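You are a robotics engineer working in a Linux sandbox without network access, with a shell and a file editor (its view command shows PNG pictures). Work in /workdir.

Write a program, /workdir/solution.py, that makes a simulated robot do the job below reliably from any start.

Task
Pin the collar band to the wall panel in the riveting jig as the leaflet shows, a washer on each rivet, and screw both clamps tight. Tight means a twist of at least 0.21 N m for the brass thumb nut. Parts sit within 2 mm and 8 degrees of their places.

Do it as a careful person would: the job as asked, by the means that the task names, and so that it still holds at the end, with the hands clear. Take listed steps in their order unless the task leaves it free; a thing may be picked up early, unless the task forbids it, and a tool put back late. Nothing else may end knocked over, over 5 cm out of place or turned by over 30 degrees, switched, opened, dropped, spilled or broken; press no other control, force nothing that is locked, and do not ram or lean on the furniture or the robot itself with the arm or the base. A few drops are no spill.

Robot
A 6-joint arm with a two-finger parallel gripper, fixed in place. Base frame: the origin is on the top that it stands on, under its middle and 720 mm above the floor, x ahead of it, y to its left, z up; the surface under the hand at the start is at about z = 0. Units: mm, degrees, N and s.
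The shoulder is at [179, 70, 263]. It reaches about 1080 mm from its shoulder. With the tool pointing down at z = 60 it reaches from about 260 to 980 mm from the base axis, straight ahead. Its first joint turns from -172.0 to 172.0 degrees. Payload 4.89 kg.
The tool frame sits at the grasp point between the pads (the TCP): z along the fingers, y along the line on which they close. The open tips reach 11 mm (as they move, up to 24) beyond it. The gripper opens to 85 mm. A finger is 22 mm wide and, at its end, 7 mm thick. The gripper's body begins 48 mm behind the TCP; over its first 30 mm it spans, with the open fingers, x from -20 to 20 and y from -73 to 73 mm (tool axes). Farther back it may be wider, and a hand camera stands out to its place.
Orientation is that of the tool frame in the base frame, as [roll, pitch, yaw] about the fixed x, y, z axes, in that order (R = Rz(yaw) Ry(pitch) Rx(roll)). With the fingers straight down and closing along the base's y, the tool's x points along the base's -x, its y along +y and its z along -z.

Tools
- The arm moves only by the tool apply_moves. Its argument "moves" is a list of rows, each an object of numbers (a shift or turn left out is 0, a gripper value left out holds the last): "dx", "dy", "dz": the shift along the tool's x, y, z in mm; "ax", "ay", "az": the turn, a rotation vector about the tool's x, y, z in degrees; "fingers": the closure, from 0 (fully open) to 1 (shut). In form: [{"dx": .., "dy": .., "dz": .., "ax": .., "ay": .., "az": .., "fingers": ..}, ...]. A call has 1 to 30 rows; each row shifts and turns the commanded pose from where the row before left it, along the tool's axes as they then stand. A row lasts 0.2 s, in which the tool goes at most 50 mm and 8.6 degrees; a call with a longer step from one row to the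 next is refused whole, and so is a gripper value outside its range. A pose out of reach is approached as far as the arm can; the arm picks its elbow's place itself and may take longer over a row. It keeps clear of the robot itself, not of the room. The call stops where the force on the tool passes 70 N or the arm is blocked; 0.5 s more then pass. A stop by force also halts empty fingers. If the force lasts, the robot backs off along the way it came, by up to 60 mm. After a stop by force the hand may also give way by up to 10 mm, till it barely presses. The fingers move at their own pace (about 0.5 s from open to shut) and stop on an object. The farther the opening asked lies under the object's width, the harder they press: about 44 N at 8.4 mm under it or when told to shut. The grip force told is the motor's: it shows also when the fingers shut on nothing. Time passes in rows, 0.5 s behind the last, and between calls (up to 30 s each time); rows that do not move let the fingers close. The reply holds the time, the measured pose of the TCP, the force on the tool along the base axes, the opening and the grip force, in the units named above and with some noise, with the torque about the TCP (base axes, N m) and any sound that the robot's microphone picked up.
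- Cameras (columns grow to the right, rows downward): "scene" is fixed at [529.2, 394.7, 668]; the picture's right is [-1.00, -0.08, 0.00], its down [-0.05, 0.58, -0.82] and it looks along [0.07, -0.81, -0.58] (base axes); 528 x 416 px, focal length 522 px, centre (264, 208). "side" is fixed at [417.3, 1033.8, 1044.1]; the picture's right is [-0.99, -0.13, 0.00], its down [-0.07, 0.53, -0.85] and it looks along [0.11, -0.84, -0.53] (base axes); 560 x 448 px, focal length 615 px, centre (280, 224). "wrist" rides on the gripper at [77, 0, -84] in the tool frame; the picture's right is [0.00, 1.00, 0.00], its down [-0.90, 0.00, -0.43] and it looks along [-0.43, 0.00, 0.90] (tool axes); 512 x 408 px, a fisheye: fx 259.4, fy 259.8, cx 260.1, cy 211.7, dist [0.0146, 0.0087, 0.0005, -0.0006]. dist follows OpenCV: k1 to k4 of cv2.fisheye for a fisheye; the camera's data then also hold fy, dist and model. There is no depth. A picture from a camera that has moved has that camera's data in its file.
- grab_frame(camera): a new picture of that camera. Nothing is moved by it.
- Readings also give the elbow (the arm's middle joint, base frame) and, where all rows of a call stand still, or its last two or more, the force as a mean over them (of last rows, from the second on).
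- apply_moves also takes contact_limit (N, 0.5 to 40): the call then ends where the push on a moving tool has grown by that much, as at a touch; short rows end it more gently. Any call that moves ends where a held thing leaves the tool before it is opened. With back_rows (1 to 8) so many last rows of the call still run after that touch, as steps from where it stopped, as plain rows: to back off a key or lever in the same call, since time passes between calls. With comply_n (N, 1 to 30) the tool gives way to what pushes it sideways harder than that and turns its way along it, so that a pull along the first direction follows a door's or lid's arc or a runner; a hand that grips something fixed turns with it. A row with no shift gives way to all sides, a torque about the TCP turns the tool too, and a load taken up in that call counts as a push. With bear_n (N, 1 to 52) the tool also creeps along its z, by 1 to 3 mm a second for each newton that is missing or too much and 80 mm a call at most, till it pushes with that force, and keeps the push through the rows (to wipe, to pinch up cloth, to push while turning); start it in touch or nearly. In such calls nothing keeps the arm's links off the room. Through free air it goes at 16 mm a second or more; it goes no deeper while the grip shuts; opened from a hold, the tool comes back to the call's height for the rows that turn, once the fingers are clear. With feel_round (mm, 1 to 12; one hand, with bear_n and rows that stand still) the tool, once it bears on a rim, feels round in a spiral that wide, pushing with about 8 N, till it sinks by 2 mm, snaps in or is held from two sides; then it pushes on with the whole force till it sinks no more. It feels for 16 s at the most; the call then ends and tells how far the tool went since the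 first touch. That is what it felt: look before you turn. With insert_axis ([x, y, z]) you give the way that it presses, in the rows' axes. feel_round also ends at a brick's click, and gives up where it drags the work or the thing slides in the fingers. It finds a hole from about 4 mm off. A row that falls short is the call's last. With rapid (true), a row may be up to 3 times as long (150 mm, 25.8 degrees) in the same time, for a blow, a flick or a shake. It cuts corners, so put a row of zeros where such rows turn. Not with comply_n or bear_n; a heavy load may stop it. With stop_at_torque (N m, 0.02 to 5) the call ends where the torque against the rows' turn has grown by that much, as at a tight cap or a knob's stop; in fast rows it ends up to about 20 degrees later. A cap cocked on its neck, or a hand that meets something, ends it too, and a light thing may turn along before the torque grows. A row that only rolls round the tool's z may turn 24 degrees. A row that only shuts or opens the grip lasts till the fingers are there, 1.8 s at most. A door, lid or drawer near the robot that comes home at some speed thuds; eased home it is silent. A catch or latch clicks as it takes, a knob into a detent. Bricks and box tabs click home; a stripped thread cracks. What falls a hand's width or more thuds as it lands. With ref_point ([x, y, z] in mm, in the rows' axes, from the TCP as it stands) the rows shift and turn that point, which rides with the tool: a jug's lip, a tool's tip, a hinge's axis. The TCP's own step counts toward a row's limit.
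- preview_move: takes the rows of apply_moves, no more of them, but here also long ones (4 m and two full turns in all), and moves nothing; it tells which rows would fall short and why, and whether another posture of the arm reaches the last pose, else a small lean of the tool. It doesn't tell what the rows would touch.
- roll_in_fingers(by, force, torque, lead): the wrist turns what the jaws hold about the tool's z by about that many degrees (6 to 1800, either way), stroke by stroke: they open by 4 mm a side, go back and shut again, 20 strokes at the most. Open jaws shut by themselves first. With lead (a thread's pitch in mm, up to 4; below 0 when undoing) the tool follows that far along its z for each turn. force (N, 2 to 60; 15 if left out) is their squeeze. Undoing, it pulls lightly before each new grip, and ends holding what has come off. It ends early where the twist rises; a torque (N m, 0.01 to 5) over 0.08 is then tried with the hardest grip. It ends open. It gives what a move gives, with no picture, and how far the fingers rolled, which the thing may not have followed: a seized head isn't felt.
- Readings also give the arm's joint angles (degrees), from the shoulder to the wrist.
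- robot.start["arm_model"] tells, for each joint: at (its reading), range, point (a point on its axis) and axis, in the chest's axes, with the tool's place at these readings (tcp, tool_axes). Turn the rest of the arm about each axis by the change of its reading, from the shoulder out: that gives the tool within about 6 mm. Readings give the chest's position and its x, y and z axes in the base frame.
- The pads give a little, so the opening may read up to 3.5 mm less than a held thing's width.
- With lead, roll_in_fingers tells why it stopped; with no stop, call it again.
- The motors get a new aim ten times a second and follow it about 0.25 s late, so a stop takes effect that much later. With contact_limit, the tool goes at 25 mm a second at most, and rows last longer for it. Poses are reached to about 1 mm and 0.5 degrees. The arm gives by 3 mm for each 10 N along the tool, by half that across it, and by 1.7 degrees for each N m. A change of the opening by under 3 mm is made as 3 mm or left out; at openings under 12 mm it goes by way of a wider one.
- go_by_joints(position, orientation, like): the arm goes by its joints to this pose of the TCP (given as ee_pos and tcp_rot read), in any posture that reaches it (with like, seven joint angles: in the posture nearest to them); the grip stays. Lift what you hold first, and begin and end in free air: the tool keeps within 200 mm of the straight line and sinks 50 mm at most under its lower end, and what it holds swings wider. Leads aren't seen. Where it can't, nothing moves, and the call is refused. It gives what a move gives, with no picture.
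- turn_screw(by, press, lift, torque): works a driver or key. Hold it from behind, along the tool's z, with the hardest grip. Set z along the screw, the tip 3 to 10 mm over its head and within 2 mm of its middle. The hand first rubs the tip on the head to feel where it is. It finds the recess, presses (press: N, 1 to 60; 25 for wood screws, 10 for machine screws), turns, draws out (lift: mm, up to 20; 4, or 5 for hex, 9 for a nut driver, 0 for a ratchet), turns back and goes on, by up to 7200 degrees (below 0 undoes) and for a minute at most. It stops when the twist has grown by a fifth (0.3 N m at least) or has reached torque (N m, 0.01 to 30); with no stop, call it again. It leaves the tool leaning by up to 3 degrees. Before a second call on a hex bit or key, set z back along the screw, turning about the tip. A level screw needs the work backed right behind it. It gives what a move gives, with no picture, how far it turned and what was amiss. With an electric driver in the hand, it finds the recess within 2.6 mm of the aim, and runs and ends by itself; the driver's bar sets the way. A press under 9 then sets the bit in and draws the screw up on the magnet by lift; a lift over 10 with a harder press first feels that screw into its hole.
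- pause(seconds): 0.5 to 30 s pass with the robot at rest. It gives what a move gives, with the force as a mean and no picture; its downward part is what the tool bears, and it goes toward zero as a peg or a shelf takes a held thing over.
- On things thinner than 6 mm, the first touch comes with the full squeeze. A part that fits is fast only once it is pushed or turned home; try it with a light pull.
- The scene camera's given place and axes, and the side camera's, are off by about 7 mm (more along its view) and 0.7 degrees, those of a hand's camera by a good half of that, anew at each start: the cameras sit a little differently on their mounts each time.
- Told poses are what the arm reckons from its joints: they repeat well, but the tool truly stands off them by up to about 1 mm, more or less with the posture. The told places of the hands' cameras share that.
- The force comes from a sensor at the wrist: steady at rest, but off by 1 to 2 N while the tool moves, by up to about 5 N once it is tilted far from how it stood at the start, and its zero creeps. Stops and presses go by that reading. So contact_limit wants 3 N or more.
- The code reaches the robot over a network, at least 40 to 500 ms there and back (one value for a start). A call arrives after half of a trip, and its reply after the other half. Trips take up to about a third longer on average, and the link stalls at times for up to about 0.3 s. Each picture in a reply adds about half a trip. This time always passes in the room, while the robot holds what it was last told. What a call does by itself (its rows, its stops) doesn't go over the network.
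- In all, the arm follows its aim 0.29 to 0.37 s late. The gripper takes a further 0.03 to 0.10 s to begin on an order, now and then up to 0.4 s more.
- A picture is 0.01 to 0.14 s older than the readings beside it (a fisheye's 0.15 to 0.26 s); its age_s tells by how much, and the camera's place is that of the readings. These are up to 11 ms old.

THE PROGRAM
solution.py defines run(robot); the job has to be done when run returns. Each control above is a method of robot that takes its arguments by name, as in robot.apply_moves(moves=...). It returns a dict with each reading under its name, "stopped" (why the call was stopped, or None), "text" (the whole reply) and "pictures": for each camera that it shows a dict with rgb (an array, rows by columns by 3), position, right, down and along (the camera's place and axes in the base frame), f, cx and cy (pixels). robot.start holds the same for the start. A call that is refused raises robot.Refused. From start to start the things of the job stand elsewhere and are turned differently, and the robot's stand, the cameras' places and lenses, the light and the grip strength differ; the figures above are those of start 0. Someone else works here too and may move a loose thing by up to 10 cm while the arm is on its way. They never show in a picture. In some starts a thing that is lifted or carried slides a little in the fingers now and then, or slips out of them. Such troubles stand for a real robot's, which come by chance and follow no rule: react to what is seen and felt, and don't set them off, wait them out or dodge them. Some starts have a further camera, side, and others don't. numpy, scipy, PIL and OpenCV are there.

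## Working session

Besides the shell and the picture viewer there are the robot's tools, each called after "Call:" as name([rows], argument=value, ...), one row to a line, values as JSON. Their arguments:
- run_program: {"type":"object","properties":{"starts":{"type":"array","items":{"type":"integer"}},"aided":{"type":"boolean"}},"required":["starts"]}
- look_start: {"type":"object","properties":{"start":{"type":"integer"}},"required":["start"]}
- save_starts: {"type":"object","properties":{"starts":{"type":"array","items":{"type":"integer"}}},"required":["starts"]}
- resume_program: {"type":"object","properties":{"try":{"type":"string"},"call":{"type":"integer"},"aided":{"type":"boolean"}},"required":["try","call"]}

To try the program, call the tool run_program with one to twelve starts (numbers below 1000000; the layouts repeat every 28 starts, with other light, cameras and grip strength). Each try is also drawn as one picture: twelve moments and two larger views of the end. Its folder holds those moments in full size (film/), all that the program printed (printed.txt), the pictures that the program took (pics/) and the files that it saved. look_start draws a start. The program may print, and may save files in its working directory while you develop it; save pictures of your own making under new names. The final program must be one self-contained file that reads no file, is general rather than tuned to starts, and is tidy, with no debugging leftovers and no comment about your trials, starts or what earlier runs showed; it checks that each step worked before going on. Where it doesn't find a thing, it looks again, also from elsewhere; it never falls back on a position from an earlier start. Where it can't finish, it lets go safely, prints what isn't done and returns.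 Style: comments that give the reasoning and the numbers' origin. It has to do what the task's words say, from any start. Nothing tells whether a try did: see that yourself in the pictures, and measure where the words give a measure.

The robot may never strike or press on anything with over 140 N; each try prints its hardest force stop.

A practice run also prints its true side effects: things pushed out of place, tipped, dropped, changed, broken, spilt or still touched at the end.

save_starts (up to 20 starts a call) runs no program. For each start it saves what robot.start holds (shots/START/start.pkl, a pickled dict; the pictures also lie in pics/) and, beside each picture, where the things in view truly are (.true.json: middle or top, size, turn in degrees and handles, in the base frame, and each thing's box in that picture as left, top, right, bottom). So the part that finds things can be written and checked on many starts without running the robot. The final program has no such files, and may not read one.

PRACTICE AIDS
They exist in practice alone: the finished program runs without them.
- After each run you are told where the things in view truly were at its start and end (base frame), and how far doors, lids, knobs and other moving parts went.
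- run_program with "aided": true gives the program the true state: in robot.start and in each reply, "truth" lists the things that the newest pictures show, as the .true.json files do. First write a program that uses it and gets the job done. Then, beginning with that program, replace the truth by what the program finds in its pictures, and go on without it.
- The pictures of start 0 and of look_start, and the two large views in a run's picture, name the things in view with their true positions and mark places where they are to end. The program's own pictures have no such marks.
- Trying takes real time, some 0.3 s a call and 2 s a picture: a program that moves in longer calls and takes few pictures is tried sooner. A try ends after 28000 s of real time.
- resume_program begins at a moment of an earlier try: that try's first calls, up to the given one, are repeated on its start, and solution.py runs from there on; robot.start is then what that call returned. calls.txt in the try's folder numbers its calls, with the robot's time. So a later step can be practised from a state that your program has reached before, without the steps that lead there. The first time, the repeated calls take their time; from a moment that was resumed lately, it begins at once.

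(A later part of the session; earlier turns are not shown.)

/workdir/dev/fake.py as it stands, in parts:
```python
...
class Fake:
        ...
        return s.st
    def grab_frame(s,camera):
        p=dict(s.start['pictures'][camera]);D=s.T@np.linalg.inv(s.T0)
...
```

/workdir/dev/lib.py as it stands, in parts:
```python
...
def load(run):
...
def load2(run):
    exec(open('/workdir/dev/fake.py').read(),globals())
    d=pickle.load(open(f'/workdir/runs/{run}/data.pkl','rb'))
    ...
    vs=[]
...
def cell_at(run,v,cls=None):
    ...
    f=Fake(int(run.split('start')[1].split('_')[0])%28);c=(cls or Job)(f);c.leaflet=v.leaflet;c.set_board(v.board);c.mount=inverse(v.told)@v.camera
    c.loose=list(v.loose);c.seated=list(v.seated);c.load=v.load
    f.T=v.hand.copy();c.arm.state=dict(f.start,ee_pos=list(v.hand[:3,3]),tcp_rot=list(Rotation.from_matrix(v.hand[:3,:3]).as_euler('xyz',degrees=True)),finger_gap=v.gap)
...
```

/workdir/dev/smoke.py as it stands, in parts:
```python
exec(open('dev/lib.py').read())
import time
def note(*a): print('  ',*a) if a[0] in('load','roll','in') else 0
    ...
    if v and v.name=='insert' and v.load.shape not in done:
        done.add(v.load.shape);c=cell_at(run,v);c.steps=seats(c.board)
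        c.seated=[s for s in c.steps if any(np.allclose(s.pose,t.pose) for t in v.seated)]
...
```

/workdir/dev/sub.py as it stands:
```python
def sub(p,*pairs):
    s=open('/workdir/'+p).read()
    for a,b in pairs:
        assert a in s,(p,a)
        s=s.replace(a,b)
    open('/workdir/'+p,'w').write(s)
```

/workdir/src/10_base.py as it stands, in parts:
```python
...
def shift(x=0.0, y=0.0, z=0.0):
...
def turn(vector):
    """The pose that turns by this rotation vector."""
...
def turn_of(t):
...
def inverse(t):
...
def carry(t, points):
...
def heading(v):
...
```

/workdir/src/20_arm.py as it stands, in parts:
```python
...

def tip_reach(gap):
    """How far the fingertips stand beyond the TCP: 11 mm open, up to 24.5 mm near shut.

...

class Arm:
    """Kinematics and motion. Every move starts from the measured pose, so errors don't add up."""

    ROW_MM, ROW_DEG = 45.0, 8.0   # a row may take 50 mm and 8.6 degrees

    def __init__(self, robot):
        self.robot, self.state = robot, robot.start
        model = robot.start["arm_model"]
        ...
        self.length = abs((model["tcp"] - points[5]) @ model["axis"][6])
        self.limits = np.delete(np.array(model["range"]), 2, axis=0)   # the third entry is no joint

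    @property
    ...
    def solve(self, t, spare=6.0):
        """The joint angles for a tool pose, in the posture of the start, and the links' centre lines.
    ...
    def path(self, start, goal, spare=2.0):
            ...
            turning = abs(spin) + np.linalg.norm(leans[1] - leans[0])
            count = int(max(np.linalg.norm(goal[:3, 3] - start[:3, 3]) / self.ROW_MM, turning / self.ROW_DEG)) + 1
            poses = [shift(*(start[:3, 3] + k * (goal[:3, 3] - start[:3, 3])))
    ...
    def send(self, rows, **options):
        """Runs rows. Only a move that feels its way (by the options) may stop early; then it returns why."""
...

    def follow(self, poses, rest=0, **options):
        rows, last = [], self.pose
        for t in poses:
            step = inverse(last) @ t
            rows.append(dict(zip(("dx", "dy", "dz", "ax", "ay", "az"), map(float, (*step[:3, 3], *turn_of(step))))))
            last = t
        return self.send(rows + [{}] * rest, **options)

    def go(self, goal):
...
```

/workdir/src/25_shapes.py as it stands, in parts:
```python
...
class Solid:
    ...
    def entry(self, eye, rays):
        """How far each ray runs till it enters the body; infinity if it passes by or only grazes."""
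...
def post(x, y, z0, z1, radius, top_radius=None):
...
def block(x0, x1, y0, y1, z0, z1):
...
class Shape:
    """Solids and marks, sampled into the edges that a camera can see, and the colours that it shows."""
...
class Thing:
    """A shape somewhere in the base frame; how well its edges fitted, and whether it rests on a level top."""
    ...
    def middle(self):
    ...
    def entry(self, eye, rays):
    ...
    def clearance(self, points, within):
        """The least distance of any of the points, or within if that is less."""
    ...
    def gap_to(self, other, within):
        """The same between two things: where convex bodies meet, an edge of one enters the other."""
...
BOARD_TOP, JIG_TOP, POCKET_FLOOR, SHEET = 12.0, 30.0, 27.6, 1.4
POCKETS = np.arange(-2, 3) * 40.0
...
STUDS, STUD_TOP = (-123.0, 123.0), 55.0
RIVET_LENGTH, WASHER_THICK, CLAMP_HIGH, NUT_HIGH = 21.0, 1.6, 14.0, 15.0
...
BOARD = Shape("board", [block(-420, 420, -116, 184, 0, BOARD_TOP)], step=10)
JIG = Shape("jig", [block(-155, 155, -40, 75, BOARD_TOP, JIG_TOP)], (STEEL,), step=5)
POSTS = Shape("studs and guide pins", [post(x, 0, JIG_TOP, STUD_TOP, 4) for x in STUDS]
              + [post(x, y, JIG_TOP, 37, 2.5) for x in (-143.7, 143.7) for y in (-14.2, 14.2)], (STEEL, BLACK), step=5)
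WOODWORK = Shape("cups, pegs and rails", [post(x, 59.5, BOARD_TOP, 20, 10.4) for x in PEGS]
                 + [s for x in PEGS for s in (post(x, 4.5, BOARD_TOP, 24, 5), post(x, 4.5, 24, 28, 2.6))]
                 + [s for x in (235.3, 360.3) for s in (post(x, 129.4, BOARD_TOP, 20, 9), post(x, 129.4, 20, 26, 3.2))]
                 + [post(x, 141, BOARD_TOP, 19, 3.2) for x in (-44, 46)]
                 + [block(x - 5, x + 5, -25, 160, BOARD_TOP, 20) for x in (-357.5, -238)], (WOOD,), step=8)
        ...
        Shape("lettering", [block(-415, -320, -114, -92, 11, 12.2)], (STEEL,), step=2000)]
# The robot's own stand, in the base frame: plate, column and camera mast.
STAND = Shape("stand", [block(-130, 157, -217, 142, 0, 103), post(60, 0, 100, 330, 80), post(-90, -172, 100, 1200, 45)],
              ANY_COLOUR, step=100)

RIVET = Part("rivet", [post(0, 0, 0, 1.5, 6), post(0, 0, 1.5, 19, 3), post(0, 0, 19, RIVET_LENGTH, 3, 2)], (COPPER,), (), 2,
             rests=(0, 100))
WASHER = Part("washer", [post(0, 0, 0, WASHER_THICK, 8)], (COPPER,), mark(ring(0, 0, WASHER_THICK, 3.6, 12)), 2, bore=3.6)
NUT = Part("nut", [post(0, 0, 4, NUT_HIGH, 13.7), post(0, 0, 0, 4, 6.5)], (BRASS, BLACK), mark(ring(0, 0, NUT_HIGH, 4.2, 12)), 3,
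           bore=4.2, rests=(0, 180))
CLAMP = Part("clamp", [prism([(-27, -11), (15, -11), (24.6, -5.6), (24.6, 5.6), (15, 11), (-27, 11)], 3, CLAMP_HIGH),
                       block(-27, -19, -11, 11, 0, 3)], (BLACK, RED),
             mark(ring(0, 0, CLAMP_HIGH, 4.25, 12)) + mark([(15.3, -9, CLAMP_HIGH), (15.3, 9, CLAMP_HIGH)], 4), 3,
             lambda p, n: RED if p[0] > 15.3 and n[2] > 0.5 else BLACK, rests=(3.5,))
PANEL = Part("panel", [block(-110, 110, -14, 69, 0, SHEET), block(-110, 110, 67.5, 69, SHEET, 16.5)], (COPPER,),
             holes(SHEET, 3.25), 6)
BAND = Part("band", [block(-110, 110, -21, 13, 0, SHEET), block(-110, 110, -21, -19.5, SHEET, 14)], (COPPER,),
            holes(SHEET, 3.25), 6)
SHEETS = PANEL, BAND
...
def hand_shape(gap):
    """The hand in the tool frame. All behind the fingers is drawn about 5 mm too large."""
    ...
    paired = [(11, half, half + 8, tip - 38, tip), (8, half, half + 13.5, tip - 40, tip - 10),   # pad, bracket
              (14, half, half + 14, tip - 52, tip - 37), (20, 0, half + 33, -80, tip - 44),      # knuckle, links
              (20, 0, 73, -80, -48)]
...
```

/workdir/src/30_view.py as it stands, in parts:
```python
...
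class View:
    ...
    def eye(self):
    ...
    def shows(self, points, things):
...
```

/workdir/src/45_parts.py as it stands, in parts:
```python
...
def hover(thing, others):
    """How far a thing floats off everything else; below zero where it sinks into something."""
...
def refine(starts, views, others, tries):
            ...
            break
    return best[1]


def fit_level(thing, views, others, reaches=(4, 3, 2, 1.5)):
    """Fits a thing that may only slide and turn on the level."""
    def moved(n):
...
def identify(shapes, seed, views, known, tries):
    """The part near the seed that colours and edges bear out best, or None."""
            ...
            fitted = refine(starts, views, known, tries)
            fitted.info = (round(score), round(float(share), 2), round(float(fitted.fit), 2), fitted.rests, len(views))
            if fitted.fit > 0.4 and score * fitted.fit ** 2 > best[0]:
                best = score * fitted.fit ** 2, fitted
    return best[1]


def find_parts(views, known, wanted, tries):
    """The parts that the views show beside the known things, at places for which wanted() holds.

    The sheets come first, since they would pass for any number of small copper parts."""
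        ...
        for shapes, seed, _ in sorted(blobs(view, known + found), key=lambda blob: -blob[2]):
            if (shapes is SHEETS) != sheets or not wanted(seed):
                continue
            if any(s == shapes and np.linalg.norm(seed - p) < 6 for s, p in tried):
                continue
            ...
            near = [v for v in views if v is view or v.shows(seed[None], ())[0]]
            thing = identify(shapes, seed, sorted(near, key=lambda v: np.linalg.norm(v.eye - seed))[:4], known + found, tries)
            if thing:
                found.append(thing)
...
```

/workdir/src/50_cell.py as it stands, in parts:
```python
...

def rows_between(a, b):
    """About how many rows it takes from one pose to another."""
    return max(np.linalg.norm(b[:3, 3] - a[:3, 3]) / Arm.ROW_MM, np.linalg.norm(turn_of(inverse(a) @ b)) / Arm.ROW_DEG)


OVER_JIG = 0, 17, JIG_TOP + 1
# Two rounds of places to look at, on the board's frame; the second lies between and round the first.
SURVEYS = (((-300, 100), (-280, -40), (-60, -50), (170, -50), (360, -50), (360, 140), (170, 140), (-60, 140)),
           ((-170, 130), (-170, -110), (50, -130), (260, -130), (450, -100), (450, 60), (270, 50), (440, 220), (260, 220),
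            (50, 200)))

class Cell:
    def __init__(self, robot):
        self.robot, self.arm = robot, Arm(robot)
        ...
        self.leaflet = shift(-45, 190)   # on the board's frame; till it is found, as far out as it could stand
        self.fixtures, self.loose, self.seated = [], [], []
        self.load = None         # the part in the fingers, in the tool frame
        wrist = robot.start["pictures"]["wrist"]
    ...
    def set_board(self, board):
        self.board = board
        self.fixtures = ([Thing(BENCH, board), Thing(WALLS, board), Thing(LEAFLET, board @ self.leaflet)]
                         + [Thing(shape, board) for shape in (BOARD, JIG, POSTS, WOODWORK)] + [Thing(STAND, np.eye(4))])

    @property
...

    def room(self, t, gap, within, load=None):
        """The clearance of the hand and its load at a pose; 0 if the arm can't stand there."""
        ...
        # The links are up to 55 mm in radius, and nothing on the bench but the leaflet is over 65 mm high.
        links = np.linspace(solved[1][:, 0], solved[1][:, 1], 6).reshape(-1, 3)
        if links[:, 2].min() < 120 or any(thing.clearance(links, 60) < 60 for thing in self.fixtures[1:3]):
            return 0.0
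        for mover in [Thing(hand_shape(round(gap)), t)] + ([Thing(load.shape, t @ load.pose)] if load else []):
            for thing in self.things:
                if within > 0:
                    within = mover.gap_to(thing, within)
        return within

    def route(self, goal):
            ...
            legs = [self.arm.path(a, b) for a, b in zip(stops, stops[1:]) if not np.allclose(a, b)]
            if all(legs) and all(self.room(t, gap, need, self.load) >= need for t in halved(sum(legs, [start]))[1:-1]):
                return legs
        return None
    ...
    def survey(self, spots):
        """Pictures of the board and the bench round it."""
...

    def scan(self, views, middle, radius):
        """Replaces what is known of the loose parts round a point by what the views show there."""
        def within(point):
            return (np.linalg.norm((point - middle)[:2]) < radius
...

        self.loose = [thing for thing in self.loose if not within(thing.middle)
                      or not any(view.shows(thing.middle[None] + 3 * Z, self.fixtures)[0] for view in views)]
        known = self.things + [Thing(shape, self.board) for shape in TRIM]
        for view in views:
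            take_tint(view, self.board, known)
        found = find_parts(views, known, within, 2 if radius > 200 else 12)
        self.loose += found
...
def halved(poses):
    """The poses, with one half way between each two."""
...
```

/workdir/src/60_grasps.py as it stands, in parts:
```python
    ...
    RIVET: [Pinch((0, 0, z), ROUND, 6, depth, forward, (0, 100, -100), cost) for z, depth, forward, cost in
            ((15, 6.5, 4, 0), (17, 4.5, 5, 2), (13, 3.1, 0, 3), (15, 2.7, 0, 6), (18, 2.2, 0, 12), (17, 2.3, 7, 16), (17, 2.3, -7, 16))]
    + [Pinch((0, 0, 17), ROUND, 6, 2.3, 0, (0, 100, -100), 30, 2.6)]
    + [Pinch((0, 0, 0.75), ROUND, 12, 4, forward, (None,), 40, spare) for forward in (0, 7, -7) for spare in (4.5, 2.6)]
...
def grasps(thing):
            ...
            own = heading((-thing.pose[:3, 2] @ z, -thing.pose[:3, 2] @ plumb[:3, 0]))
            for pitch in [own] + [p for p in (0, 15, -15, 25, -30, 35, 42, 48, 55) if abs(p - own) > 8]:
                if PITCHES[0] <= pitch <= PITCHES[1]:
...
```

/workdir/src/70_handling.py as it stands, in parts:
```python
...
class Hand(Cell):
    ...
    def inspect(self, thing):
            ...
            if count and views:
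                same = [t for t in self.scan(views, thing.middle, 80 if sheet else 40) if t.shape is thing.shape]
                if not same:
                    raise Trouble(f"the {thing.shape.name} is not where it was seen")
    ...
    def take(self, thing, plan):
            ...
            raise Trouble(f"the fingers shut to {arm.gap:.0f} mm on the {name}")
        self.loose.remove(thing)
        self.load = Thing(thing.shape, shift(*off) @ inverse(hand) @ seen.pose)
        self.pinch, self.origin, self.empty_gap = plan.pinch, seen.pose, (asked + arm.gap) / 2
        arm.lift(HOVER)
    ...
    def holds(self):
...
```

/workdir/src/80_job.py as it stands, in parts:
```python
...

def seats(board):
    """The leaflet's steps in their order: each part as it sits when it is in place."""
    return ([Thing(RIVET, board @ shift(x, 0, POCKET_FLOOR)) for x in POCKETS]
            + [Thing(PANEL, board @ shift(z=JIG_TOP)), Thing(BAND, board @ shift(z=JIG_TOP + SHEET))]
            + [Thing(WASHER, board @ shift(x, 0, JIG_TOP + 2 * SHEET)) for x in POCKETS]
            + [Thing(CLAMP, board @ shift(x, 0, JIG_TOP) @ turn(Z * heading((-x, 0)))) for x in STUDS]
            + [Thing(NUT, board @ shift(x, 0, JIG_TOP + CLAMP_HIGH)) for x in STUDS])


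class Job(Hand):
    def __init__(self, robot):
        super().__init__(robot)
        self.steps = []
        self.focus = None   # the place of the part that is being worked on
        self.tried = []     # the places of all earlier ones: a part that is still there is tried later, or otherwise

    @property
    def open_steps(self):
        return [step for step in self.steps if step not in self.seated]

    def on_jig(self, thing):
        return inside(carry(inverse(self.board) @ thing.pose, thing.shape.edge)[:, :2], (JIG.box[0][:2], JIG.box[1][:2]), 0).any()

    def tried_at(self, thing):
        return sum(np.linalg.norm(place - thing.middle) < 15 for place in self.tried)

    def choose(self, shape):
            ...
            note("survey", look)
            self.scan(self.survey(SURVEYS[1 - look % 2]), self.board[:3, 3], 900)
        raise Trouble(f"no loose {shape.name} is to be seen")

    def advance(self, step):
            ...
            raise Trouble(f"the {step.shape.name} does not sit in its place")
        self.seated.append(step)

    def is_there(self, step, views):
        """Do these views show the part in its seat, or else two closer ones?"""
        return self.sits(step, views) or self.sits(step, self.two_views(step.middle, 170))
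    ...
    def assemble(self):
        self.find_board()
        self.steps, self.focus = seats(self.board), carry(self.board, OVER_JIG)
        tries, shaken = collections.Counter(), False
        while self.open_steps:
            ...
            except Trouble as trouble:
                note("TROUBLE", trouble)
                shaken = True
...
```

```bash
cd /workdir && cat runs/016_start58/log.txt | cut -c1-170 | sed -n '1,25p;100,175p'
```

```text
   62 c28 p14 == rivet [377.9 -86.7  22.5] 0 (311, 0.94, 0.71, True, 2) True 0 0
   68 c31 p15 confirm [-0.  -0.5  0. ] 0.68 0.71
   81 c41 p15 down None [ 0.  -0.5  0.3]
   82 c42 p15 shut 6.0 36.8 [0.2, -1.4, 0.8]
   88 c45 p16   slide 0.0 [-0.   0.   0.   0.  -0.1  0. ] 0.86
   88 c45 p16   slide 3.4 [-0.  -0.  -0.1 -0.  -0.  -0. ] 0.23
   88 c45 p16   slide 5.1 [ 0.  -0.1  0.   0.   0.   0. ] 0.27
   88 c45 p16   slide 6.8 [ 0.  -0.1  0.4  0.1 -0.2 -0. ] 0.29
   88 c45 p16 load [-0.1  0.   0. ] 0.86 true [ 0.8  0.4 -0.8] tilt 0/0
   88 c45 p16 anchor [-0.32  0.33  0.06] [0.88 0.68]
   98 c54 p16 off [[0.4, -0.1], [0.4, -0.1]]
  100 c55 p16 in -0.6 of 2.4 False [-0.7, -1.2, 2.7]
  103 c58 p17 anchor [-0.05  0.35 -0.09] [0.94 0.65]
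  103 c58 p17 sits rivet 0.4 0.81
  114 c64 p20 == rivet [155.1 -82.7  22.5] 0 (449, 0.96, 0.72, True, 3) True 0 0
  120 c67 p21 confirm [ 0.3 -0.3  0. ] 0.81 0.72
  132 c77 p21 down None [ 0.3 -0.5  0.3]
  134 c78 p21 shut 6.5 35.9 [0.2, -1.2, 0.4]
  139 c81 p22   slide 0.0 [-0.2  0.  -0.  -0.  -0.1  0. ] 0.87
  139 c81 p22   slide 3.4 [ 0.2 -0.   0.8 -0.  -0.  -0. ] 0.31
  139 c81 p22   slide 5.1 [-0.1  0.  -0.3 -0.  -0.1 -0. ] 0.27
  139 c81 p22   slide 6.8 [ 0.  -0.   0.   0.   0.1 -0. ] 0.37
  139 c81 p22 load [-0.2  0.  -0. ] 0.87 true [ 0.7  0.3 -0.8] tilt 0/0
  139 c81 p22 anchor [-0.1   0.18 -0.13] [0.85 0.54]
  141 c83 p22 off [[0.2, 0.1], [0.2, 0.0]]
  508 c295 p60 anchor [0.09 0.22 0.  ] [0.96 0.7 ]
  508 c295 p60 sits rivet 0.8 0.74
  508 c295 p60 anchor [0.09 0.22 0.  ] [0.96 0.7 ]
  508 c295 p60 sits rivet 0.2 0.86
  508 c295 p60 anchor [0.09 0.22 0.  ] [0.96 0.7 ]
  508 c295 p60 sits rivet 0.6 0.97
  526 c300 p62 == panel [-298.   107.6   28.2] 0 (29172, 0.82, 0.82, True, 2) True 10.0 35
  533 c303 p63 confirm [-0.1  0.1  0. ] 0.81 0.82
  546 c313 p63 down None [-0.9  0.1 -0.4]
  547 c314 p63 shut 1.2 31.4 [0.8, 0.1, 0.0]
  552 c317 p64   slide 0.0 [ 0.3 -0.2 -0.4 -0.5 -0.5  0.3] 0.82
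  552 c317 p64 load [ 0.4 -0.   0.4] 0.82 true [ 0.2 -0.1  0.5] tilt 1/1
  552 c317 p64 anchor [ 0.26 -0.07  0.36] [0.89 0.75]
  562 c326 p64 off [[-0.0, -0.8], [-0.0, -0.7]]
  568 c327 p64 in 0.0 of 18.6 True [0.8, -0.6, -2.0]
  571 c330 p65 anchor [0.23 0.12 0.53] [0.92 0.66]
  571 c330 p65 sits panel 0.8 0.76
  577 c334 p67 == band [-298.     0.8   27. ] 0 (14127, 0.87, 0.84, True, 2) True 5.0 25
  583 c337 p68 confirm [-0.   0.2  0. ] 0.85 0.84
  595 c347 p68 down None [0.3 0.1 0.1]
  596 c348 p68 shut 1.2 30.8 [0.5, -0.1, -0.1]
  602 c351 p69   slide 0.0 [ 0.   0.5 -0.1 -0.7 -0.2 -0.3] 0.7
  602 c351 p69   slide 6.8 [ 0.1 -0.3 -1.6 -2.9  2.2  0.2] 0.41
  602 c351 p69 load [ 0.2  0.5 -0.2] 0.7 true [ 0.4 -0.3  0.5] tilt 0/1
  602 c351 p69 anchor [ 0.16  0.1  -0.08] [0.94 0.82]
  609 c358 p69 off [[0.1, 0.1], [0.1, -0.2]]
  615 c359 p69 in 0.2 of 17.2 True [-0.7, -0.1, 0.6]
  618 c362 p70 anchor [ 0.26 -0.25 -0.02] [0.94 0.87]
  618 c362 p70 sits band 0.6 0.69
  635 c367 p72 == washer [343.1   5.2  24.8] 0 (275, 0.79, 0.83, True, 2) True 0 0
  642 c370 p73 confirm [0.2 0.2 0. ] 0.85 0.83
  654 c380 p73 down None [-0.4 -0.1 -0.4]
  656 c381 p73 shut 16.5 17.1 [-0.4, -1.0, 0.8]
  662 c384 p74   slide 0.0 [-0.  -0.1 -0.  -0.  -0.  -0. ] 0.83
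  662 c384 p74   slide 3.4 [-0.1  0.  -0.5 -0.   0.   0. ] 0.26
  662 c384 p74 load [-0.  -0.1 -0. ] 0.83 true [ 0.4  0.5 -0.3] tilt 2/0
  662 c384 p74 anchor [-0.23  0.06  0.39] [0.98 0.54]
  664 c386 p74 off [[-0.1, -0.2], [-0.1, -0.2]]
  668 c387 p74 in -0.2 of 7.3 False [0.1, -0.6, 1.6]
  671 c390 p75 anchor [-0.18  0.04  0.56] [0.95 0.61]
  671 c390 p75 sits washer 0.7 0.74
  677 c394 p77 == washer [297.    5.   24.8] 0 (309, 0.91, 0.73, True, 2) True 0 0
  682 c397 p78 confirm [ 0.6 -0.1  0. ] 0.87 0.73
  688 c401 p78 down None [ 0.3 -0.1 -0.1]
  690 c402 p78 shut 17.2 17.9 [0.7, -0.3, 1.1]
  695 c405 p79   slide 0.0 [-0.  -0.1 -0.   0.  -0.1 -0. ] 0.81
  695 c405 p79   slide 3.4 [ 0.   0.1 -0.   0.   0.   0. ] 0.34
  695 c405 p79   slide 5.1 [ 0.2  0.   0.8 -0.  -0.  -0. ] 0.45
  695 c405 p79   slide 6.8 [ 0.   0.1  0.  -0.  -0.  -0. ] 0.48
  695 c405 p79 load [-0.  -0.1 -0. ] 0.81 true [ 0.8 -0.4 -0.9] tilt 3/0
  695 c405 p79 anchor [0.29 0.1  0.53] [0.95 0.64]
  700 c409 p79 off [[0.1, -0.2], [0.2, -0.1]]
  702 c410 p79 in 0.2 of 7.3 False [1.0, -0.9, 0.6]
  706 c413 p80 anchor [-0.01  0.23  0.57] [0.91 0.7 ]
  706 c413 p80 sits washer 0.4 0.76
  712 c417 p82 == washer [389.    5.2  24.8] 0 (302, 0.91, 0.88, True, 2) True 0 0
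  718 c420 p83 confirm [0.3 0.3 0. ] 0.85 0.88
  730 c430 p83 down None [ 0.3 -0.2  0.8]
  732 c431 p83 shut 17.2 18.3 [0.5, -0.2, 0.8]
  737 c434 p84   slide 0.0 [ 0.6 -0.1  0.1  0.  -0.1 -0. ] 0.86
  737 c434 p84   slide 5.1 [-0.1 -0.1 -0.6 -0.   0.   0. ] 0.14
  737 c434 p84   slide 6.8 [ 0.1 -0.   0.5 -0.   0.   0. ] 0.43
  737 c434 p84 load [ 0.6 -0.1  0.1] 0.85 true [ 0.4 -0.1 -0.1] tilt 3/0
  737 c434 p84 anchor [0.22 0.35 0.5 ] [0.92 0.6 ]
  740 c436 p84 off [[-0.1, 0.2], [-0.1, 0.2]]
  743 c437 p84 in -1.0 of 7.3 False [0.8, 0.0, 0.2]
  746 c440 p85 anchor [0.26 0.16 0.19] [0.92 0.59]
  746 c440 p85 sits washer 0.6 0.76
  752 c444 p87 == washer [251.    5.2  24.8] 0 (283, 0.86, 0.88, True, 2) True 0 0
  757 c447 p88 confirm [0.2 0.  0. ] 0.88 0.88
  770 c457 p88 down None [-0.8  0.1  0.4]
  771 c458 p88 shut 16.0 17.8 [1.3, -0.1, 0.5]
  776 c461 p89   slide 0.0 [-0.7 -0.2 -0.1 -0.  -0.  -0. ] 0.78
  776 c461 p89   slide 1.7 [-0.3  0.  -1.4  0.   0.   0. ] 0.33
  776 c461 p89   slide 3.4 [-0.1 -0.  -0.7  0.  -0.  -0. ] 0.26
  776 c461 p89   slide 5.1 [-0.  -0.1  0.   0.   0.   0. ] 0.48
```

```bash
cd /workdir && cat > tmp.py <<'E'
exec(open('dev/lib.py').read());exec(open('dev/fake.py').read())
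import re
R=[]
for n in (32,4,60):
    R+=[(n,)+r for r in pickle.load(open(f'runs/017_start{n}/prev.pkl','rb'))]
print(len(R))
c=collections.Counter(re.sub(r'[-\d.]+','N',r[3]['text'])[:230] for r in R)
for k,v in c.most_common(8): print(v,k)
print(R[0][3].keys())
bad=[r for r in R if 'every row is in reach' not in r[3]['text']]
print(bad[0][3])
arm=Arm(Fake(4));print(arm.limits,arm.hub)
E
python3 tmp.py; grep -h -n "TROUBLE" runs/016_start7[01]/log.txt | cut -c1-120 | head -12
```

```text
1200
1140 every row is in reach
42 would fall short: row N (row N: the arm would meet the robot's body; short by N mm and N degrees; no clear posture reaches the last pose from here; it does with the tool turned by [N, N, N] degrees about the base axes)
13 would fall short: row N, N (row N: the arm would meet the robot's body; short by N mm and N degrees; no clear posture reaches the last pose from here; it does with the tool turned by [N, N, N] degrees about the base axes)
1 would fall short: row N, N (row N: the arm would meet the robot's body; short by N mm and N degrees; no clear posture reaches the last pose from here)
1 would fall short: row N, N, N, N, N, N, N (row N: the arm would meet the robot's body; short by N mm and N degrees; no clear posture reaches the last pose from here; it does with the tool turned by [N, N, N] degrees about the base
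1 would fall short: row N (row N: the arm would meet the robot's body; short by N mm and N degrees; another posture of the arm reaches the last pose)
1 would fall short: row N, N, N (row N: the arm would meet the robot's body; short by N mm and N degrees; another posture of the arm reaches the last pose)
1 would fall short: row N, N, N, N (row N: the arm would meet the robot's body; short by N mm and N degrees; another posture of the arm reaches the last pose)
dict_keys(['stopped', 'text', 'every row is in reach', 'truth'])
{'stopped': None, 'text': "would fall short: row 8 (row 8: the arm would meet the robot's body; short by 17.0 mm and 0.0 degrees; no clear posture reaches the last pose from here; it does with the tool turned by [13.0, 8.0, 0.0] degrees about the base axes)", 'would fall short': "row 8 (row 8: the arm would meet the robot's body; short by 17.0 mm and 0.0 degrees; no clear posture reaches the last pose from here; it does with the tool turned by [13.0, 8.0, 0.0] degrees about the base axes)", 'truth': [{'name': 'toothed wall panel', 'centre': [1058.0, -193.0, 28.0], 'size': [220.0, 83.0, 16.0], 'yaw': 180.0, 'tilt': 0, 'foot_top_z': [20.0, 37.0]}, {'name': 'lipped collar band', 'centre': [1058.0, -86.0, 27.0], 'size': [220.0, 34.0, 14.0], 'yaw': 180.0, 'tilt': 0, 'foot_top_z': [20.0, 34.0]}, {'name': 'flat-head rivet', 'centre': [468.0, -250.0, 23.0], 'size': [12.0, 12.0, 21.0], 'yaw': 180.0, 'tilt': 0, 'foot_top_z': [12.0, 33.0]}, {'name': 'copper washer', 'centre': [555.0, -90.0, 25.0], 'size': [17.0, 17.0, 2.0], 'yaw': 180.0, 'tilt': 0, 'foot_top_z': [24.0, 26.0]}, {'name': 'flat-head rivet', 'centre': [595.0, -202.0, 23.0], 'size': [12.0, 12.0, 21.0], 'yaw': -151.0, 'tilt': 0, 'foot_top_z': [12.0, 33.0]}, {'name': 'copper washer', 'centre': [509.0,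 -90.0, 25.0], 'size': [17.0, 17.0, 2.0], 'yaw': 180.0, 'tilt': 0, 'foot_top_z': [24.0, 26.0]}, {'name': 'flat-head rivet', 'centre': [514.0, -177.0, 23.0], 'size': [12.0, 12.0, 21.0], 'yaw': 84.0, 'tilt': 0, 'foot_top_z': [12.0, 33.0]}, {'name': 'copper washer', 'centre': [463.0, -90.0, 25.0], 'size': [17.0, 17.0, 2.0], 'yaw': 180.0, 'tilt': 0, 'foot_top_z': [24.0, 26.0]}, {'name': 'flat-head rivet', 'centre': [638.0, 18.0, 23.0], 'size': [12.0, 12.0, 21.0], 'yaw': -79.0, 'tilt': 0, 'foot_top_z': [12.0, 33.0]}, {'name': 'copper washer', 'centre': [417.0, -90.0, 25.0], 'size': [17.0, 17.0, 2.0], 'yaw': 180.0, 'tilt': 0, 'foot_top_z': [24.0, 26.0]}, {'name': 'flat-head rivet', 'centre': [323.0, -78.0, 5.0], 'size': [12.0, 12.0, 21.0], 'yaw': -80.0, 'tilt': 100, 'foot_top_z': [-6.0, 15.0]}, {'name': 'copper washer', 'centre': [371.0, -90.0, 25.0], 'size': [17.0, 17.0, 2.0], 'yaw': 180.0, 'tilt': 0, 'foot_top_z': [24.0, 26.0]}, {'name': 'strap clamp', 'centre': [666.0, -286.0, 6.0], 'size': [52.0, 22.0, 14.0], 'yaw': -5.0, 'tilt': 3, 'foot_top_z': [-2.0, 14.0]}, {'name': 'strap clamp', 'centre': [455.0, 8.0, 18.0], 'size': [52.0, 22.0, 14.0], 'yaw': 9.0, 'tilt': 3, 'foot_top_z': [10.0, 26.0]}, {'name': 'brass thumb nut', 'centre': [689.0, 1.0, 20.0], 'size': [28.0, 28.0, 15.0], 'yaw': -94.0, 'tilt': 0, 'foot_top_z': [12.0, 27.0]}, {'name': 'brass thumb nut', 'centre': [955.0, -5.0, 20.0], 'size': [28.0, 28.0, 15.0], 'yaw': -52.0, 'tilt': 0, 'foot_top_z': [12.0, 27.0]}]}
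[[-170.  170.]
 [ -95.  112.]
 [   2.  164.]
 [ -66.  273.]
 [-170.  170.]
 [-175.  175.]] [ 60.2   0.1 263. ]
6:   90 c44 p15 TROUBLE a move was stopped in row 6: the held thing left the tool
80:  300 c177 p42 TROUBLE the hand fell short of its goal
81:  307 c182 p43 TROUBLE the hand fell short of its goal
82:  311 c185 p44 TROUBLE the hand fell short of its goal
83:  312 c186 p44 TROUBLE the hand fell short of its goal
84:  313 c187 p44 TROUBLE the hand fell short of its goal
85:  314 c188 p44 TROUBLE the hand fell short of its goal
86:  315 c189 p44 TROUBLE the hand fell short of its goal
87:  316 c190 p44 TROUBLE the hand fell short of its goal
88:  317 c191 p44 TROUBLE the hand fell short of its goal
89:  318 c192 p44 TROUBLE the hand fell short of its goal
90:  319 c193 p44 TROUBLE the hand fell short of its goal
```

```bash
cd /workdir && for n in 58 61 76; do echo == $n; grep -E "roll|shut 2[67]|TROUBLE|in .* of" runs/016_start$n/log.txt | grep -v STOP | sed -n '/shut 2[67]/,$p' | cut -c1-200 | head -16; done; grep -h "STOP" runs/016_start76/log.txt | cut -c1-260 | tail -5; tail -30 runs/016_start58/calls.txt | cut -c1-200 | head -12
```

```text
== 58
== 61
  903 c595 p120 shut 27.5 24.7 [-0.1, 0.0, 0.0]
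  915 c605 p121 in 7.5 of 11.0 True [0.3, 0.4, -0.1]
  966 c606 p121 roll 720.0 77.1 None [179.8  -0.7 105.7]
 1019 c608 p121 roll 720.0 75.8 None [-179.4    0.   105.6]
 1072 c610 p121 roll 720.0 72.8 None [-179.7   -0.1  105.7]
 1141 c612 p121 roll 568.0 71.5 None [-179.8    0.  -140.8]
 1203 c614 p121 roll 720.0 71.3 None [-180.     0.2   97.9]
 1262 c616 p121 roll 480.0 71.4 the twist at the wrist rose to the torque asked for [180.    0.3 151.1]
 1270 c618 p121 roll 45.0 72.9 None [-180.     0.   106.3]
 1303 c619 p121 roll -284.0 73.1 it turns too hard, or the strokes slip, at about 0.30 N m [ 179.8    0.3 -107.5]
 1304 c620 p121 TROUBLE the nut did not run down its stud
 1306 c621 p121 TROUBLE a move was stopped in row 5: the held thing left the tool
 1324 c635 p127 TROUBLE the nut is not where it was seen
 1340 c647 p133 TROUBLE the nut is not where it was seen
 1356 c659 p139 TROUBLE the nut is not where it was seen
 1372 c671 p145 TROUBLE the nut is not where it was seen
== 76
 1274 c626 p139 shut 27.6 29.0 [-0.2, -1.3, 1.2]
 1289 c639 p140 in 13.7 of 11.0 True [-0.5, -0.9, 1.3]
 1312 c645 p141 in 7.8 of 11.0 True [-1.1, -0.7, 1.2]
 1363 c646 p141 roll 720.0 88.5 None [180.   -0.3 -15.7]
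 1413 c648 p141 roll 720.0 84.5 None [180.    0.7 -15. ]
 1464 c650 p141 roll 720.0 83.3 None [179.6  -0.3 -15.3]
 1534 c652 p141 roll 693.0 78.6 the twist at the wrist rose to the torque asked for [179.8  -0.7  28.2]
 1541 c654 p141 roll 45.0 81.0 None [-179.8    0.   -16.4]
 1591 c655 p141 roll 720.0 81.1 None [-179.3   -0.2  -16.5]
 1642 c657 p141 roll 720.0 81.4 None [-179.4    0.3  -16.4]
 1654 c659 p141 roll -270.0 87.3 it has come off its thread and is still held [ 179.7    0.  -106.4]
 1654 c660 p141 TROUBLE the nut did not run down its stud
 1678 c670 p142 TROUBLE the hand fell short of its goal
 1693 c682 p148 TROUBLE the nut is not where it was seen
 1000 c515 p99 STOP the twist at the wrist rose to the torque asked for 41.6 
 1020 c518 p99 STOP the twist at the wrist rose to the torque asked for 42.3 
 1107 c523 p99 STOP stopped in row 5: the held thing left the tool; the commanded pose is now the measured one 0.0 
 1534 c652 p141 STOP the twist at the wrist rose to the torque asked for 41.6 
 1654 c659 p141 STOP it has come off its thread and is still held 26.9 
592 1156.3 s apply_moves
593 1157.5 s apply_moves
594 1159.4 s apply_moves
595 1161.6 s apply_moves
596 1161.8 s grab_frame
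597 1163.0 s apply_moves
598 1164.0 s apply_moves
599 1165.0 s apply_moves
600 1166.1 s apply_moves
601 1167.1 s apply_moves
602 1168.1 s apply_moves
603 1169.1 s apply_moves
```

```bash
cd /workdir && cat > tmp.py <<'E'
exec(open('dev/sub.py').read())
sub('src/20_arm.py',
("""        self.limits = np.delete(np.array(model["range"]), 2, axis=0)   # the third entry is no joint
""","""        self.limits = np.delete(np.array(model["range"], float), 2, axis=0)   # the third entry is no joint
        self.limits[0, 0], self.limits[2, 1] = -104.5, 159   # beyond these the arm meets its own stand
"""),
("""    def follow(self, poses, rest=0, **options):
        rows, last = [], self.pose
        for t in poses:
            step = inverse(last) @ t
            rows.append(dict(zip(("dx", "dy", "dz", "ax", "ay", "az"), map(float, (*step[:3, 3], *turn_of(step))))))
            last = t
        return self.send(rows + [{}] * rest, **options)
""","""    def rows(self, poses):
        steps = [inverse(a) @ b for a, b in zip([self.pose] + poses, poses)]
        return [dict(zip(("dx", "dy", "dz", "ax", "ay", "az"), map(float, (*step[:3, 3], *turn_of(step))))) for step in steps]

    def gets_through(self, poses):
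        \"\"\"Does the robot's own preview find every pose in reach? It takes 30 rows, but long ones.\"\"\"
        some = poses[::-(len(poses) // 30 + 1)][::-1]
        return "would fall short" not in self.robot.preview_move(moves=self.rows(some))["text"]

    def follow(self, poses, rest=0, **options):
        \"\"\"Goes through the poses, a row for each or, where that would be too long, several.\"\"\"
        between = []
        for a, b in zip([self.pose] + poses, poses):
            step = inverse(a) @ b
            count = int(rows_between(a, b) / 1.04) + 1
            between += [a @ shift(*k * step[:3, 3]) @ turn(k * turn_of(step)) for k in np.arange(1, count + 1) / count]
        return self.send(self.rows(between) + [{}] * rest, **options)
"""),
("""class Arm:
    \"\"\"Kinematics and motion. Every move starts from the measured pose, so errors don't add up.\"\"\"

    ROW_MM, ROW_DEG = 45.0, 8.0   # a row may take 50 mm and 8.6 degrees

""","""def rows_between(a, b):
    \"\"\"About how many rows it takes from one pose to another.\"\"\"
    return max(np.linalg.norm(b[:3, 3] - a[:3, 3]) / ROW_MM, np.linalg.norm(turn_of(inverse(a) @ b)) / ROW_DEG)


class Arm:
    \"\"\"Kinematics and motion. Every move starts from the measured pose, so errors don't add up.\"\"\"

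"""),
("self.ROW_MM, turning / self.ROW_DEG","ROW_MM, turning / ROW_DEG"),
("def tip_reach(gap):","""ROW_MM, ROW_DEG = 45.0, 8.0   # a row may take 50 mm and 8.6 degrees


def tip_reach(gap):"""))
sub('src/25_shapes.py',
("""# The robot's own stand, in the base frame: plate, column and camera mast.
STAND = Shape("stand", [block(-130, 157, -217, 142, 0, 103), post(60, 0, 100, 330, 80), post(-90, -172, 100, 1200, 45)],
              ANY_COLOUR, step=100)
""","""# The robot's own stand, in the base frame: its plate, and the column and camera mast on that.
PLATE = Shape("plate", [block(-130, 157, -217, 142, 0, 103)], ANY_COLOUR, step=100)
STAND = Shape("stand", [post(60, 0, 100, 330, 80), post(-90, -172, 100, 1200, 45)], ANY_COLOUR, step=100)
"""),
("(20, 0, half + 33, -80, tip - 44),      # knuckle, links","(20, half, half + 33, -80, tip - 44),   # knuckle, links"))
sub('src/50_cell.py',
("""def rows_between(a, b):
    \"\"\"About how many rows it takes from one pose to another.\"\"\"
    return max(np.linalg.norm(b[:3, 3] - a[:3, 3]) / Arm.ROW_MM, np.linalg.norm(turn_of(inverse(a) @ b)) / Arm.ROW_DEG)


""",""),
("""                         + [Thing(shape, board) for shape in (BOARD, JIG, POSTS, WOODWORK)] + [Thing(STAND, np.eye(4))])""",
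"""                         + [Thing(shape, board) for shape in (BOARD, JIG, POSTS, WOODWORK)]
                         + [Thing(STAND, np.eye(4)), Thing(PLATE, np.eye(4))])"""),
("""        links = np.linspace(solved[1][:, 0], solved[1][:, 1], 6).reshape(-1, 3)
        if links[:, 2].min() < 120 or any(thing.clearance(links, 60) < 60 for thing in self.fixtures[1:3]):
            return 0.0
        for mover in [Thing(hand_shape(round(gap)), t)] + ([Thing(load.shape, t @ load.pose)] if load else []):
""","""        links = np.linspace(solved[1][:, 0], solved[1][:, 1], 6).reshape(-1, 3)
        if links[:, 2].min() < 120 or any(thing.clearance(links, 60) < 60 for thing in self.fixtures[1:3]):
            return 0.0
        # The robot itself keeps some 15 mm off its plate, and stops short of a pose that doesn't.
        hand, plate = Thing(hand_shape(round(gap)), t), self.fixtures[-1]
        if plate.clearance(links, 72) < 72 or hand.gap_to(plate, 15) < 15:
            return 0.0
        for mover in [hand] + ([Thing(load.shape, t @ load.pose)] if load else []):
"""),
("""            if all(legs) and all(self.room(t, gap, need, self.load) >= need for t in halved(sum(legs, [start]))[1:-1]):
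""","""            if (all(legs) and all(self.room(t, gap, need, self.load) >= need for t in halved(sum(legs, [start]))[1:-1])
                    and self.arm.gets_through(sum(legs, []) or [goal])):
"""))
sub('dev/fake.py',("    def grab_frame(","    def preview_move(s,moves):\n        assert 0<len(moves)<=30\n        return dict(text='every row is in reach')\n    def grab_frame("))
E
python3 tmp.py; cat > tmp.py <<'E'
exec(open('dev/lib.py').read());exec(open('dev/fake.py').read())
R=[]
for n in (32,4,60):
    R+=[(n,)+r for r in pickle.load(open(f'runs/017_start{n}/prev.pkl','rb'))]
c=Cell(Fake(4));c.set_board(shift(3000,0));c.fixtures[1]=c.fixtures[2]
K=collections.Counter()
for n,t,poses,g in R:
    bad='would fall short' in g
    mine=c.room(t,85,1)==0
    K[bad,mine]+=1
    if bad and not mine: print(np.round(t[:3,3]),np.round(c.arm.solve(t)[0]),g['text'][:110],len(poses))
print(K)
E
python3 tmp.py
```

```text
Counter({(False, False): 1082, (True, True): 60, (False, True): 58})
```

```bash
cd /workdir && cat > tmp.py <<'E'
exec(open('dev/sub.py').read())
sub('src/45_parts.py',
("""    A pose counts less if it floats or sinks in, and more if it rests on a level top.\"\"\"""",
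"""    A pose counts less if it floats or sinks in, and more if it rests on a level top. None if the
    best one can't be true: it lies deep in something else, or it is a washer on its rim.\"\"\""""),
("""            break
    return best[1]


def fit_level""","""            break
    return None if hover(best[1], near) < -2.5 or shape is WASHER and best[1].tilt > 50 else best[1]


def fit_level"""),
("""            fitted.info = (round(score), round(float(share), 2), round(float(fitted.fit), 2), fitted.rests, len(views))
            if fitted.fit > 0.4 and score * fitted.fit ** 2 > best[0]:
                best = score * fitted.fit ** 2, fitted
""","""            if fitted and fitted.fit > 0.4:
                fitted.info = (round(score), round(float(share), 2), round(float(fitted.fit), 2), fitted.rests, len(views))
                # A free pose can be bent to fit almost any patch, so it counts half.
                best = max(best, (score * fitted.fit ** 2 * (1 if fitted.rests else 0.5), fitted), key=lambda entry: entry[0])
"""),
("""def find_parts(views, known, wanted, tries):
    \"\"\"The parts that the views show beside the known things, at places for which wanted() holds.
""","""def find_parts(views, known, missing, wanted, tries):
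    \"\"\"The parts of the missing shapes that the views show beside the known things, at places for which wanted() holds.
"""),
("""            if (shapes is SHEETS) != sheets or not wanted(seed):
                continue
""","""            if (shapes is SHEETS) != sheets or not wanted(seed) or missing.isdisjoint(shapes):
                continue
"""),
("""            thing = identify(shapes, seed, sorted(near, key=lambda v: np.linalg.norm(v.eye - seed))[:4], known + found, tries)
""","""            near.sort(key=lambda v: np.linalg.norm(v.eye - seed))
            thing = identify([shape for shape in shapes if shape in missing], seed, near[:4], known + found, tries)
"""))
sub('src/80_job.py',
("""def seats(board):
    \"\"\"The leaflet's steps in their order: each part as it sits when it is in place.\"\"\"
    return ([Thing(RIVET, board @ shift(x, 0, POCKET_FLOOR)) for x in POCKETS]
            + [Thing(PANEL, board @ shift(z=JIG_TOP)), Thing(BAND, board @ shift(z=JIG_TOP + SHEET))]
            + [Thing(WASHER, board @ shift(x, 0, JIG_TOP + 2 * SHEET)) for x in POCKETS]
            + [Thing(CLAMP, board @ shift(x, 0, JIG_TOP) @ turn(Z * heading((-x, 0)))) for x in STUDS]
            + [Thing(NUT, board @ shift(x, 0, JIG_TOP + CLAMP_HIGH)) for x in STUDS])


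""",""),
("        self.steps = []\n",""),
("""    @property
    def open_steps(self):
        return [step for step in self.steps if step not in self.seated]

""",""),
("""            self.scan(self.survey(SURVEYS[1 - look % 2]), self.board[:3, 3], 900)
""","""            # It may have passed for something else, so all that is known of the loose parts is in doubt.
            self.scan(self.survey(SURVEYS[1 - look % 2]), self.board[:3, 3], 900, self.loose)
"""),
("""        self.steps, self.focus = seats(self.board), carry(self.board, OVER_JIG)
""","""        self.focus = carry(self.board, OVER_JIG)
"""),
("""        self.seated.append(step)

    def is_there""","""        self.seated.append(step)
        self.loose = [thing for thing in self.loose if thing.shape in self.missing]   # any others were mistaken

    def is_there"""),
("""                note("TROUBLE", trouble)""","""                note("TROUBLE", trouble, np.round(carry(inverse(self.board), self.focus)))"""))
sub('src/50_cell.py',
("""class Cell:
""","""def seats(board):
    \"\"\"The leaflet's steps in their order: each part as it sits when it is in place.\"\"\"
    return ([Thing(RIVET, board @ shift(x, 0, POCKET_FLOOR)) for x in POCKETS]
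            + [Thing(PANEL, board @ shift(z=JIG_TOP)), Thing(BAND, board @ shift(z=JIG_TOP + SHEET))]
            + [Thing(WASHER, board @ shift(x, 0, JIG_TOP + 2 * SHEET)) for x in POCKETS]
            + [Thing(CLAMP, board @ shift(x, 0, JIG_TOP) @ turn(Z * heading((-x, 0)))) for x in STUDS]
            + [Thing(NUT, board @ shift(x, 0, JIG_TOP + CLAMP_HIGH)) for x in STUDS])


class Cell:
"""),
("""        self.fixtures, self.loose, self.seated = [], [], []
""","""        self.fixtures, self.loose, self.steps, self.seated = [], [], [], []
"""),
("""        self.board = board
        self.fixtures""","""        self.board, self.steps = board, seats(board)
        self.fixtures"""),
("""    def room(self""","""    @property
    def open_steps(self):
        return [step for step in self.steps if step not in self.seated]

    @property
    def missing(self):
        return {step.shape for step in self.open_steps}

    def room(self"""),
("""    def scan(self, views, middle, radius):
        \"\"\"Replaces what is known of the loose parts round a point by what the views show there.\"\"\"
""","""    def scan(self, views, middle, radius, doubted=()):
        \"\"\"Brings what is known of the loose parts round a point up to what the views show; returns the new finds.

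        A part stays if no view shows its place or, unless it is doubted, if its edges are still there.\"\"\"
"""),
("""        self.loose = [thing for thing in self.loose if not within(thing.middle)
                      or not any(view.shows(thing.middle[None] + 3 * Z, self.fixtures)[0] for view in views)]
""","""        def stays(thing):
            showing = [view for view in views if view.shows(thing.middle[None] + 3 * Z, self.fixtures)[0]]
            if not within(thing.middle) or not showing:
                return True
            others = [other for other in self.things if other is not thing]
            return thing.rests and thing not in doubted and fit_level(thing, showing, others, (2, 1.5))[1] > 0.75 * thing.fit

        self.loose = [thing for thing in self.loose if stays(thing)]
"""),
("find_parts(views, known, within,","find_parts(views, known, self.missing, within,"))
sub('src/70_handling.py',
("""                same = [t for t in self.scan(views, thing.middle, 80 if sheet else 40) if t.shape is thing.shape]
""","""                self.loose.remove(thing)
                same = [t for t in self.scan(views, thing.middle, 80 if sheet else 40) if t.shape is thing.shape]
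"""))
sub('src/60_grasps.py',
("""((15, 6.5, 4, 0), (17, 4.5, 5, 2), (13, 3.1, 0, 3), (15, 2.7, 0, 6), (18, 2.2, 0, 12), (17, 2.3, 7, 16), (17, 2.3, -7, 16))]
    + [Pinch((0, 0, 17), ROUND, 6, 2.3, 0, (0, 100, -100), 30, 2.6)]""",
"""((15, 6.5, 4, 0), (17, 4.5, 5, 2), (13, 3.8, 0, 3), (15, 3.45, 0, 6), (18, 2.95, 0, 12), (17, 3.1, 7, 16), (17, 3.1, -7, 16))]
    + [Pinch((0, 0, 17), ROUND, 6, 3.1, 0, (0, 100, -100), 30, 2.6)]"""),
("(0, 15, -15, 25, -30, 35, 42, 48, 55)","(0, 15, -15, 25, -30, -36, 35, 42, 48, 55)"))
sub('dev/lib.py',("c.loose=list(v.loose);c.seated=list(v.seated);","c.loose=list(v.loose);c.seated=[s for s in c.steps if any(s.shape is t.shape and np.allclose(s.pose,t.pose) for t in v.seated)];"))
E
python3 tmp.py; sed -i 's/c=cell_at(run,v);c.steps=seats(c.board)/c=cell_at(run,v)/; /c.seated=\[s for s in c.steps/d' dev/smoke.py; grep -n "rests" src/*.py | cut -c1-150; (time python3 dev/randplan.py rivet 100 60) 2>&1 | cut -c1-160
```

```text
src/25_shapes.py:111:    through, and rests are the angles by which it can lie tipped about its y axis on a flat top."""
src/25_shapes.py:113:    def __init__(self, name, solids, colours, marks, step, paint=None, bore=0.0, rests=(0,)):
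src/25_shapes.py:115:        self.round, self.rests = solids[0].round, rests
src/25_shapes.py:124:    """A shape somewhere in the base frame; how well its edges fitted, and whether it rests on a level top."""
src/25_shapes.py:126:    def __init__(self, shape, where, fit=1.0, rests=False):
src/25_shapes.py:127:        self.shape, self.pose, self.fit, self.rests = shape, where, fit, rests
src/25_shapes.py:214:             rests=(0, 100))
src/25_shapes.py:217:           bore=4.2, rests=(0, 180))
src/25_shapes.py:221:             lambda p, n: RED if p[0] > 15.3 and n[2] > 0.5 else BLACK, rests=(3.5,))
src/45_parts.py:103:    for rest in shape.rests + (() if shape in SHEETS else (None,)):
src/45_parts.py:160:    for rest in shape.rests:
src/45_parts.py:173:    A pose counts less if it floats or sinks in, and more if it rests on a level top. None if the
src/45_parts.py:190:        for fitted, share, rests in fits:
src/45_parts.py:191:            merit = share + 0.1 * rests - 0.05 * max(abs(hover(fitted, near)) - 1, 0)
src/45_parts.py:193:                best = merit, Thing(shape, fitted.pose, share, rests)
src/45_parts.py:194:        if best[1].rests and best[1].tilt < 10 and best[1].fit > (0.78 if shape in SHEETS else 0.65):
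src/45_parts.py:224:                fitted.info = (round(score), round(float(share), 2), round(float(fitted.fit), 2), fitted.rests, len(views))
src/45_parts.py:226:                best = max(best, (score * fitted.fit ** 2 * (1 if fitted.rests else 0.5), fitted), key=lambda entry: entry[0])
src/50_cell.py:186:            return thing.rests and thing not in doubted and fit_level(thing, showing, others, (2, 1.5))[1] > 0.75 * thing.fit
src/70_handling.py:41:                if thing.rests and thing.tilt < 10:
src/80_job.py:27:                return max(wanted, key=lambda t: 3 * self.on_jig(t) + t.fit + t.rests - t.tilt / 100 - self.tried_at(t))
61 of 63
39 st(1058, -143, 180) (171,57,49) NONE 2s
43 st(683, -813, 135) (252,-124,7) NONE 1s
..
57 st(683, -813, 135) (269,31,303) [c30 p-36>50 3s] [c0 p0>0 0s]
58 st(1058, -293, 180) (13,169,51) [c12 p35>35 2s] [c12 p-36>50 2s] [c0 p0>0 0s]
59 st(1058, -193, 180) (217,162,42) [c3 p55>-34 2s] [c0 p0>0 0s]
0 st(1058, -293, 180) (-54,209,89) [c40 p42>42 5s] [c12 p-36>50 2s] [c0 p0>0 0s]
0 st(754, -743, 135) (19,212,87) [c3 p15>15 5s] [c6 p42>-34 2s] [c0 p0>0 0s]
0 st(393, -142, -90) (287,203,30) [c16 p0>0 3s] [c3 p48>-34 2s] [c0 p0>0 0s]

real	1m57.528s
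user	3m47.782s
sys	0m0.140s
```

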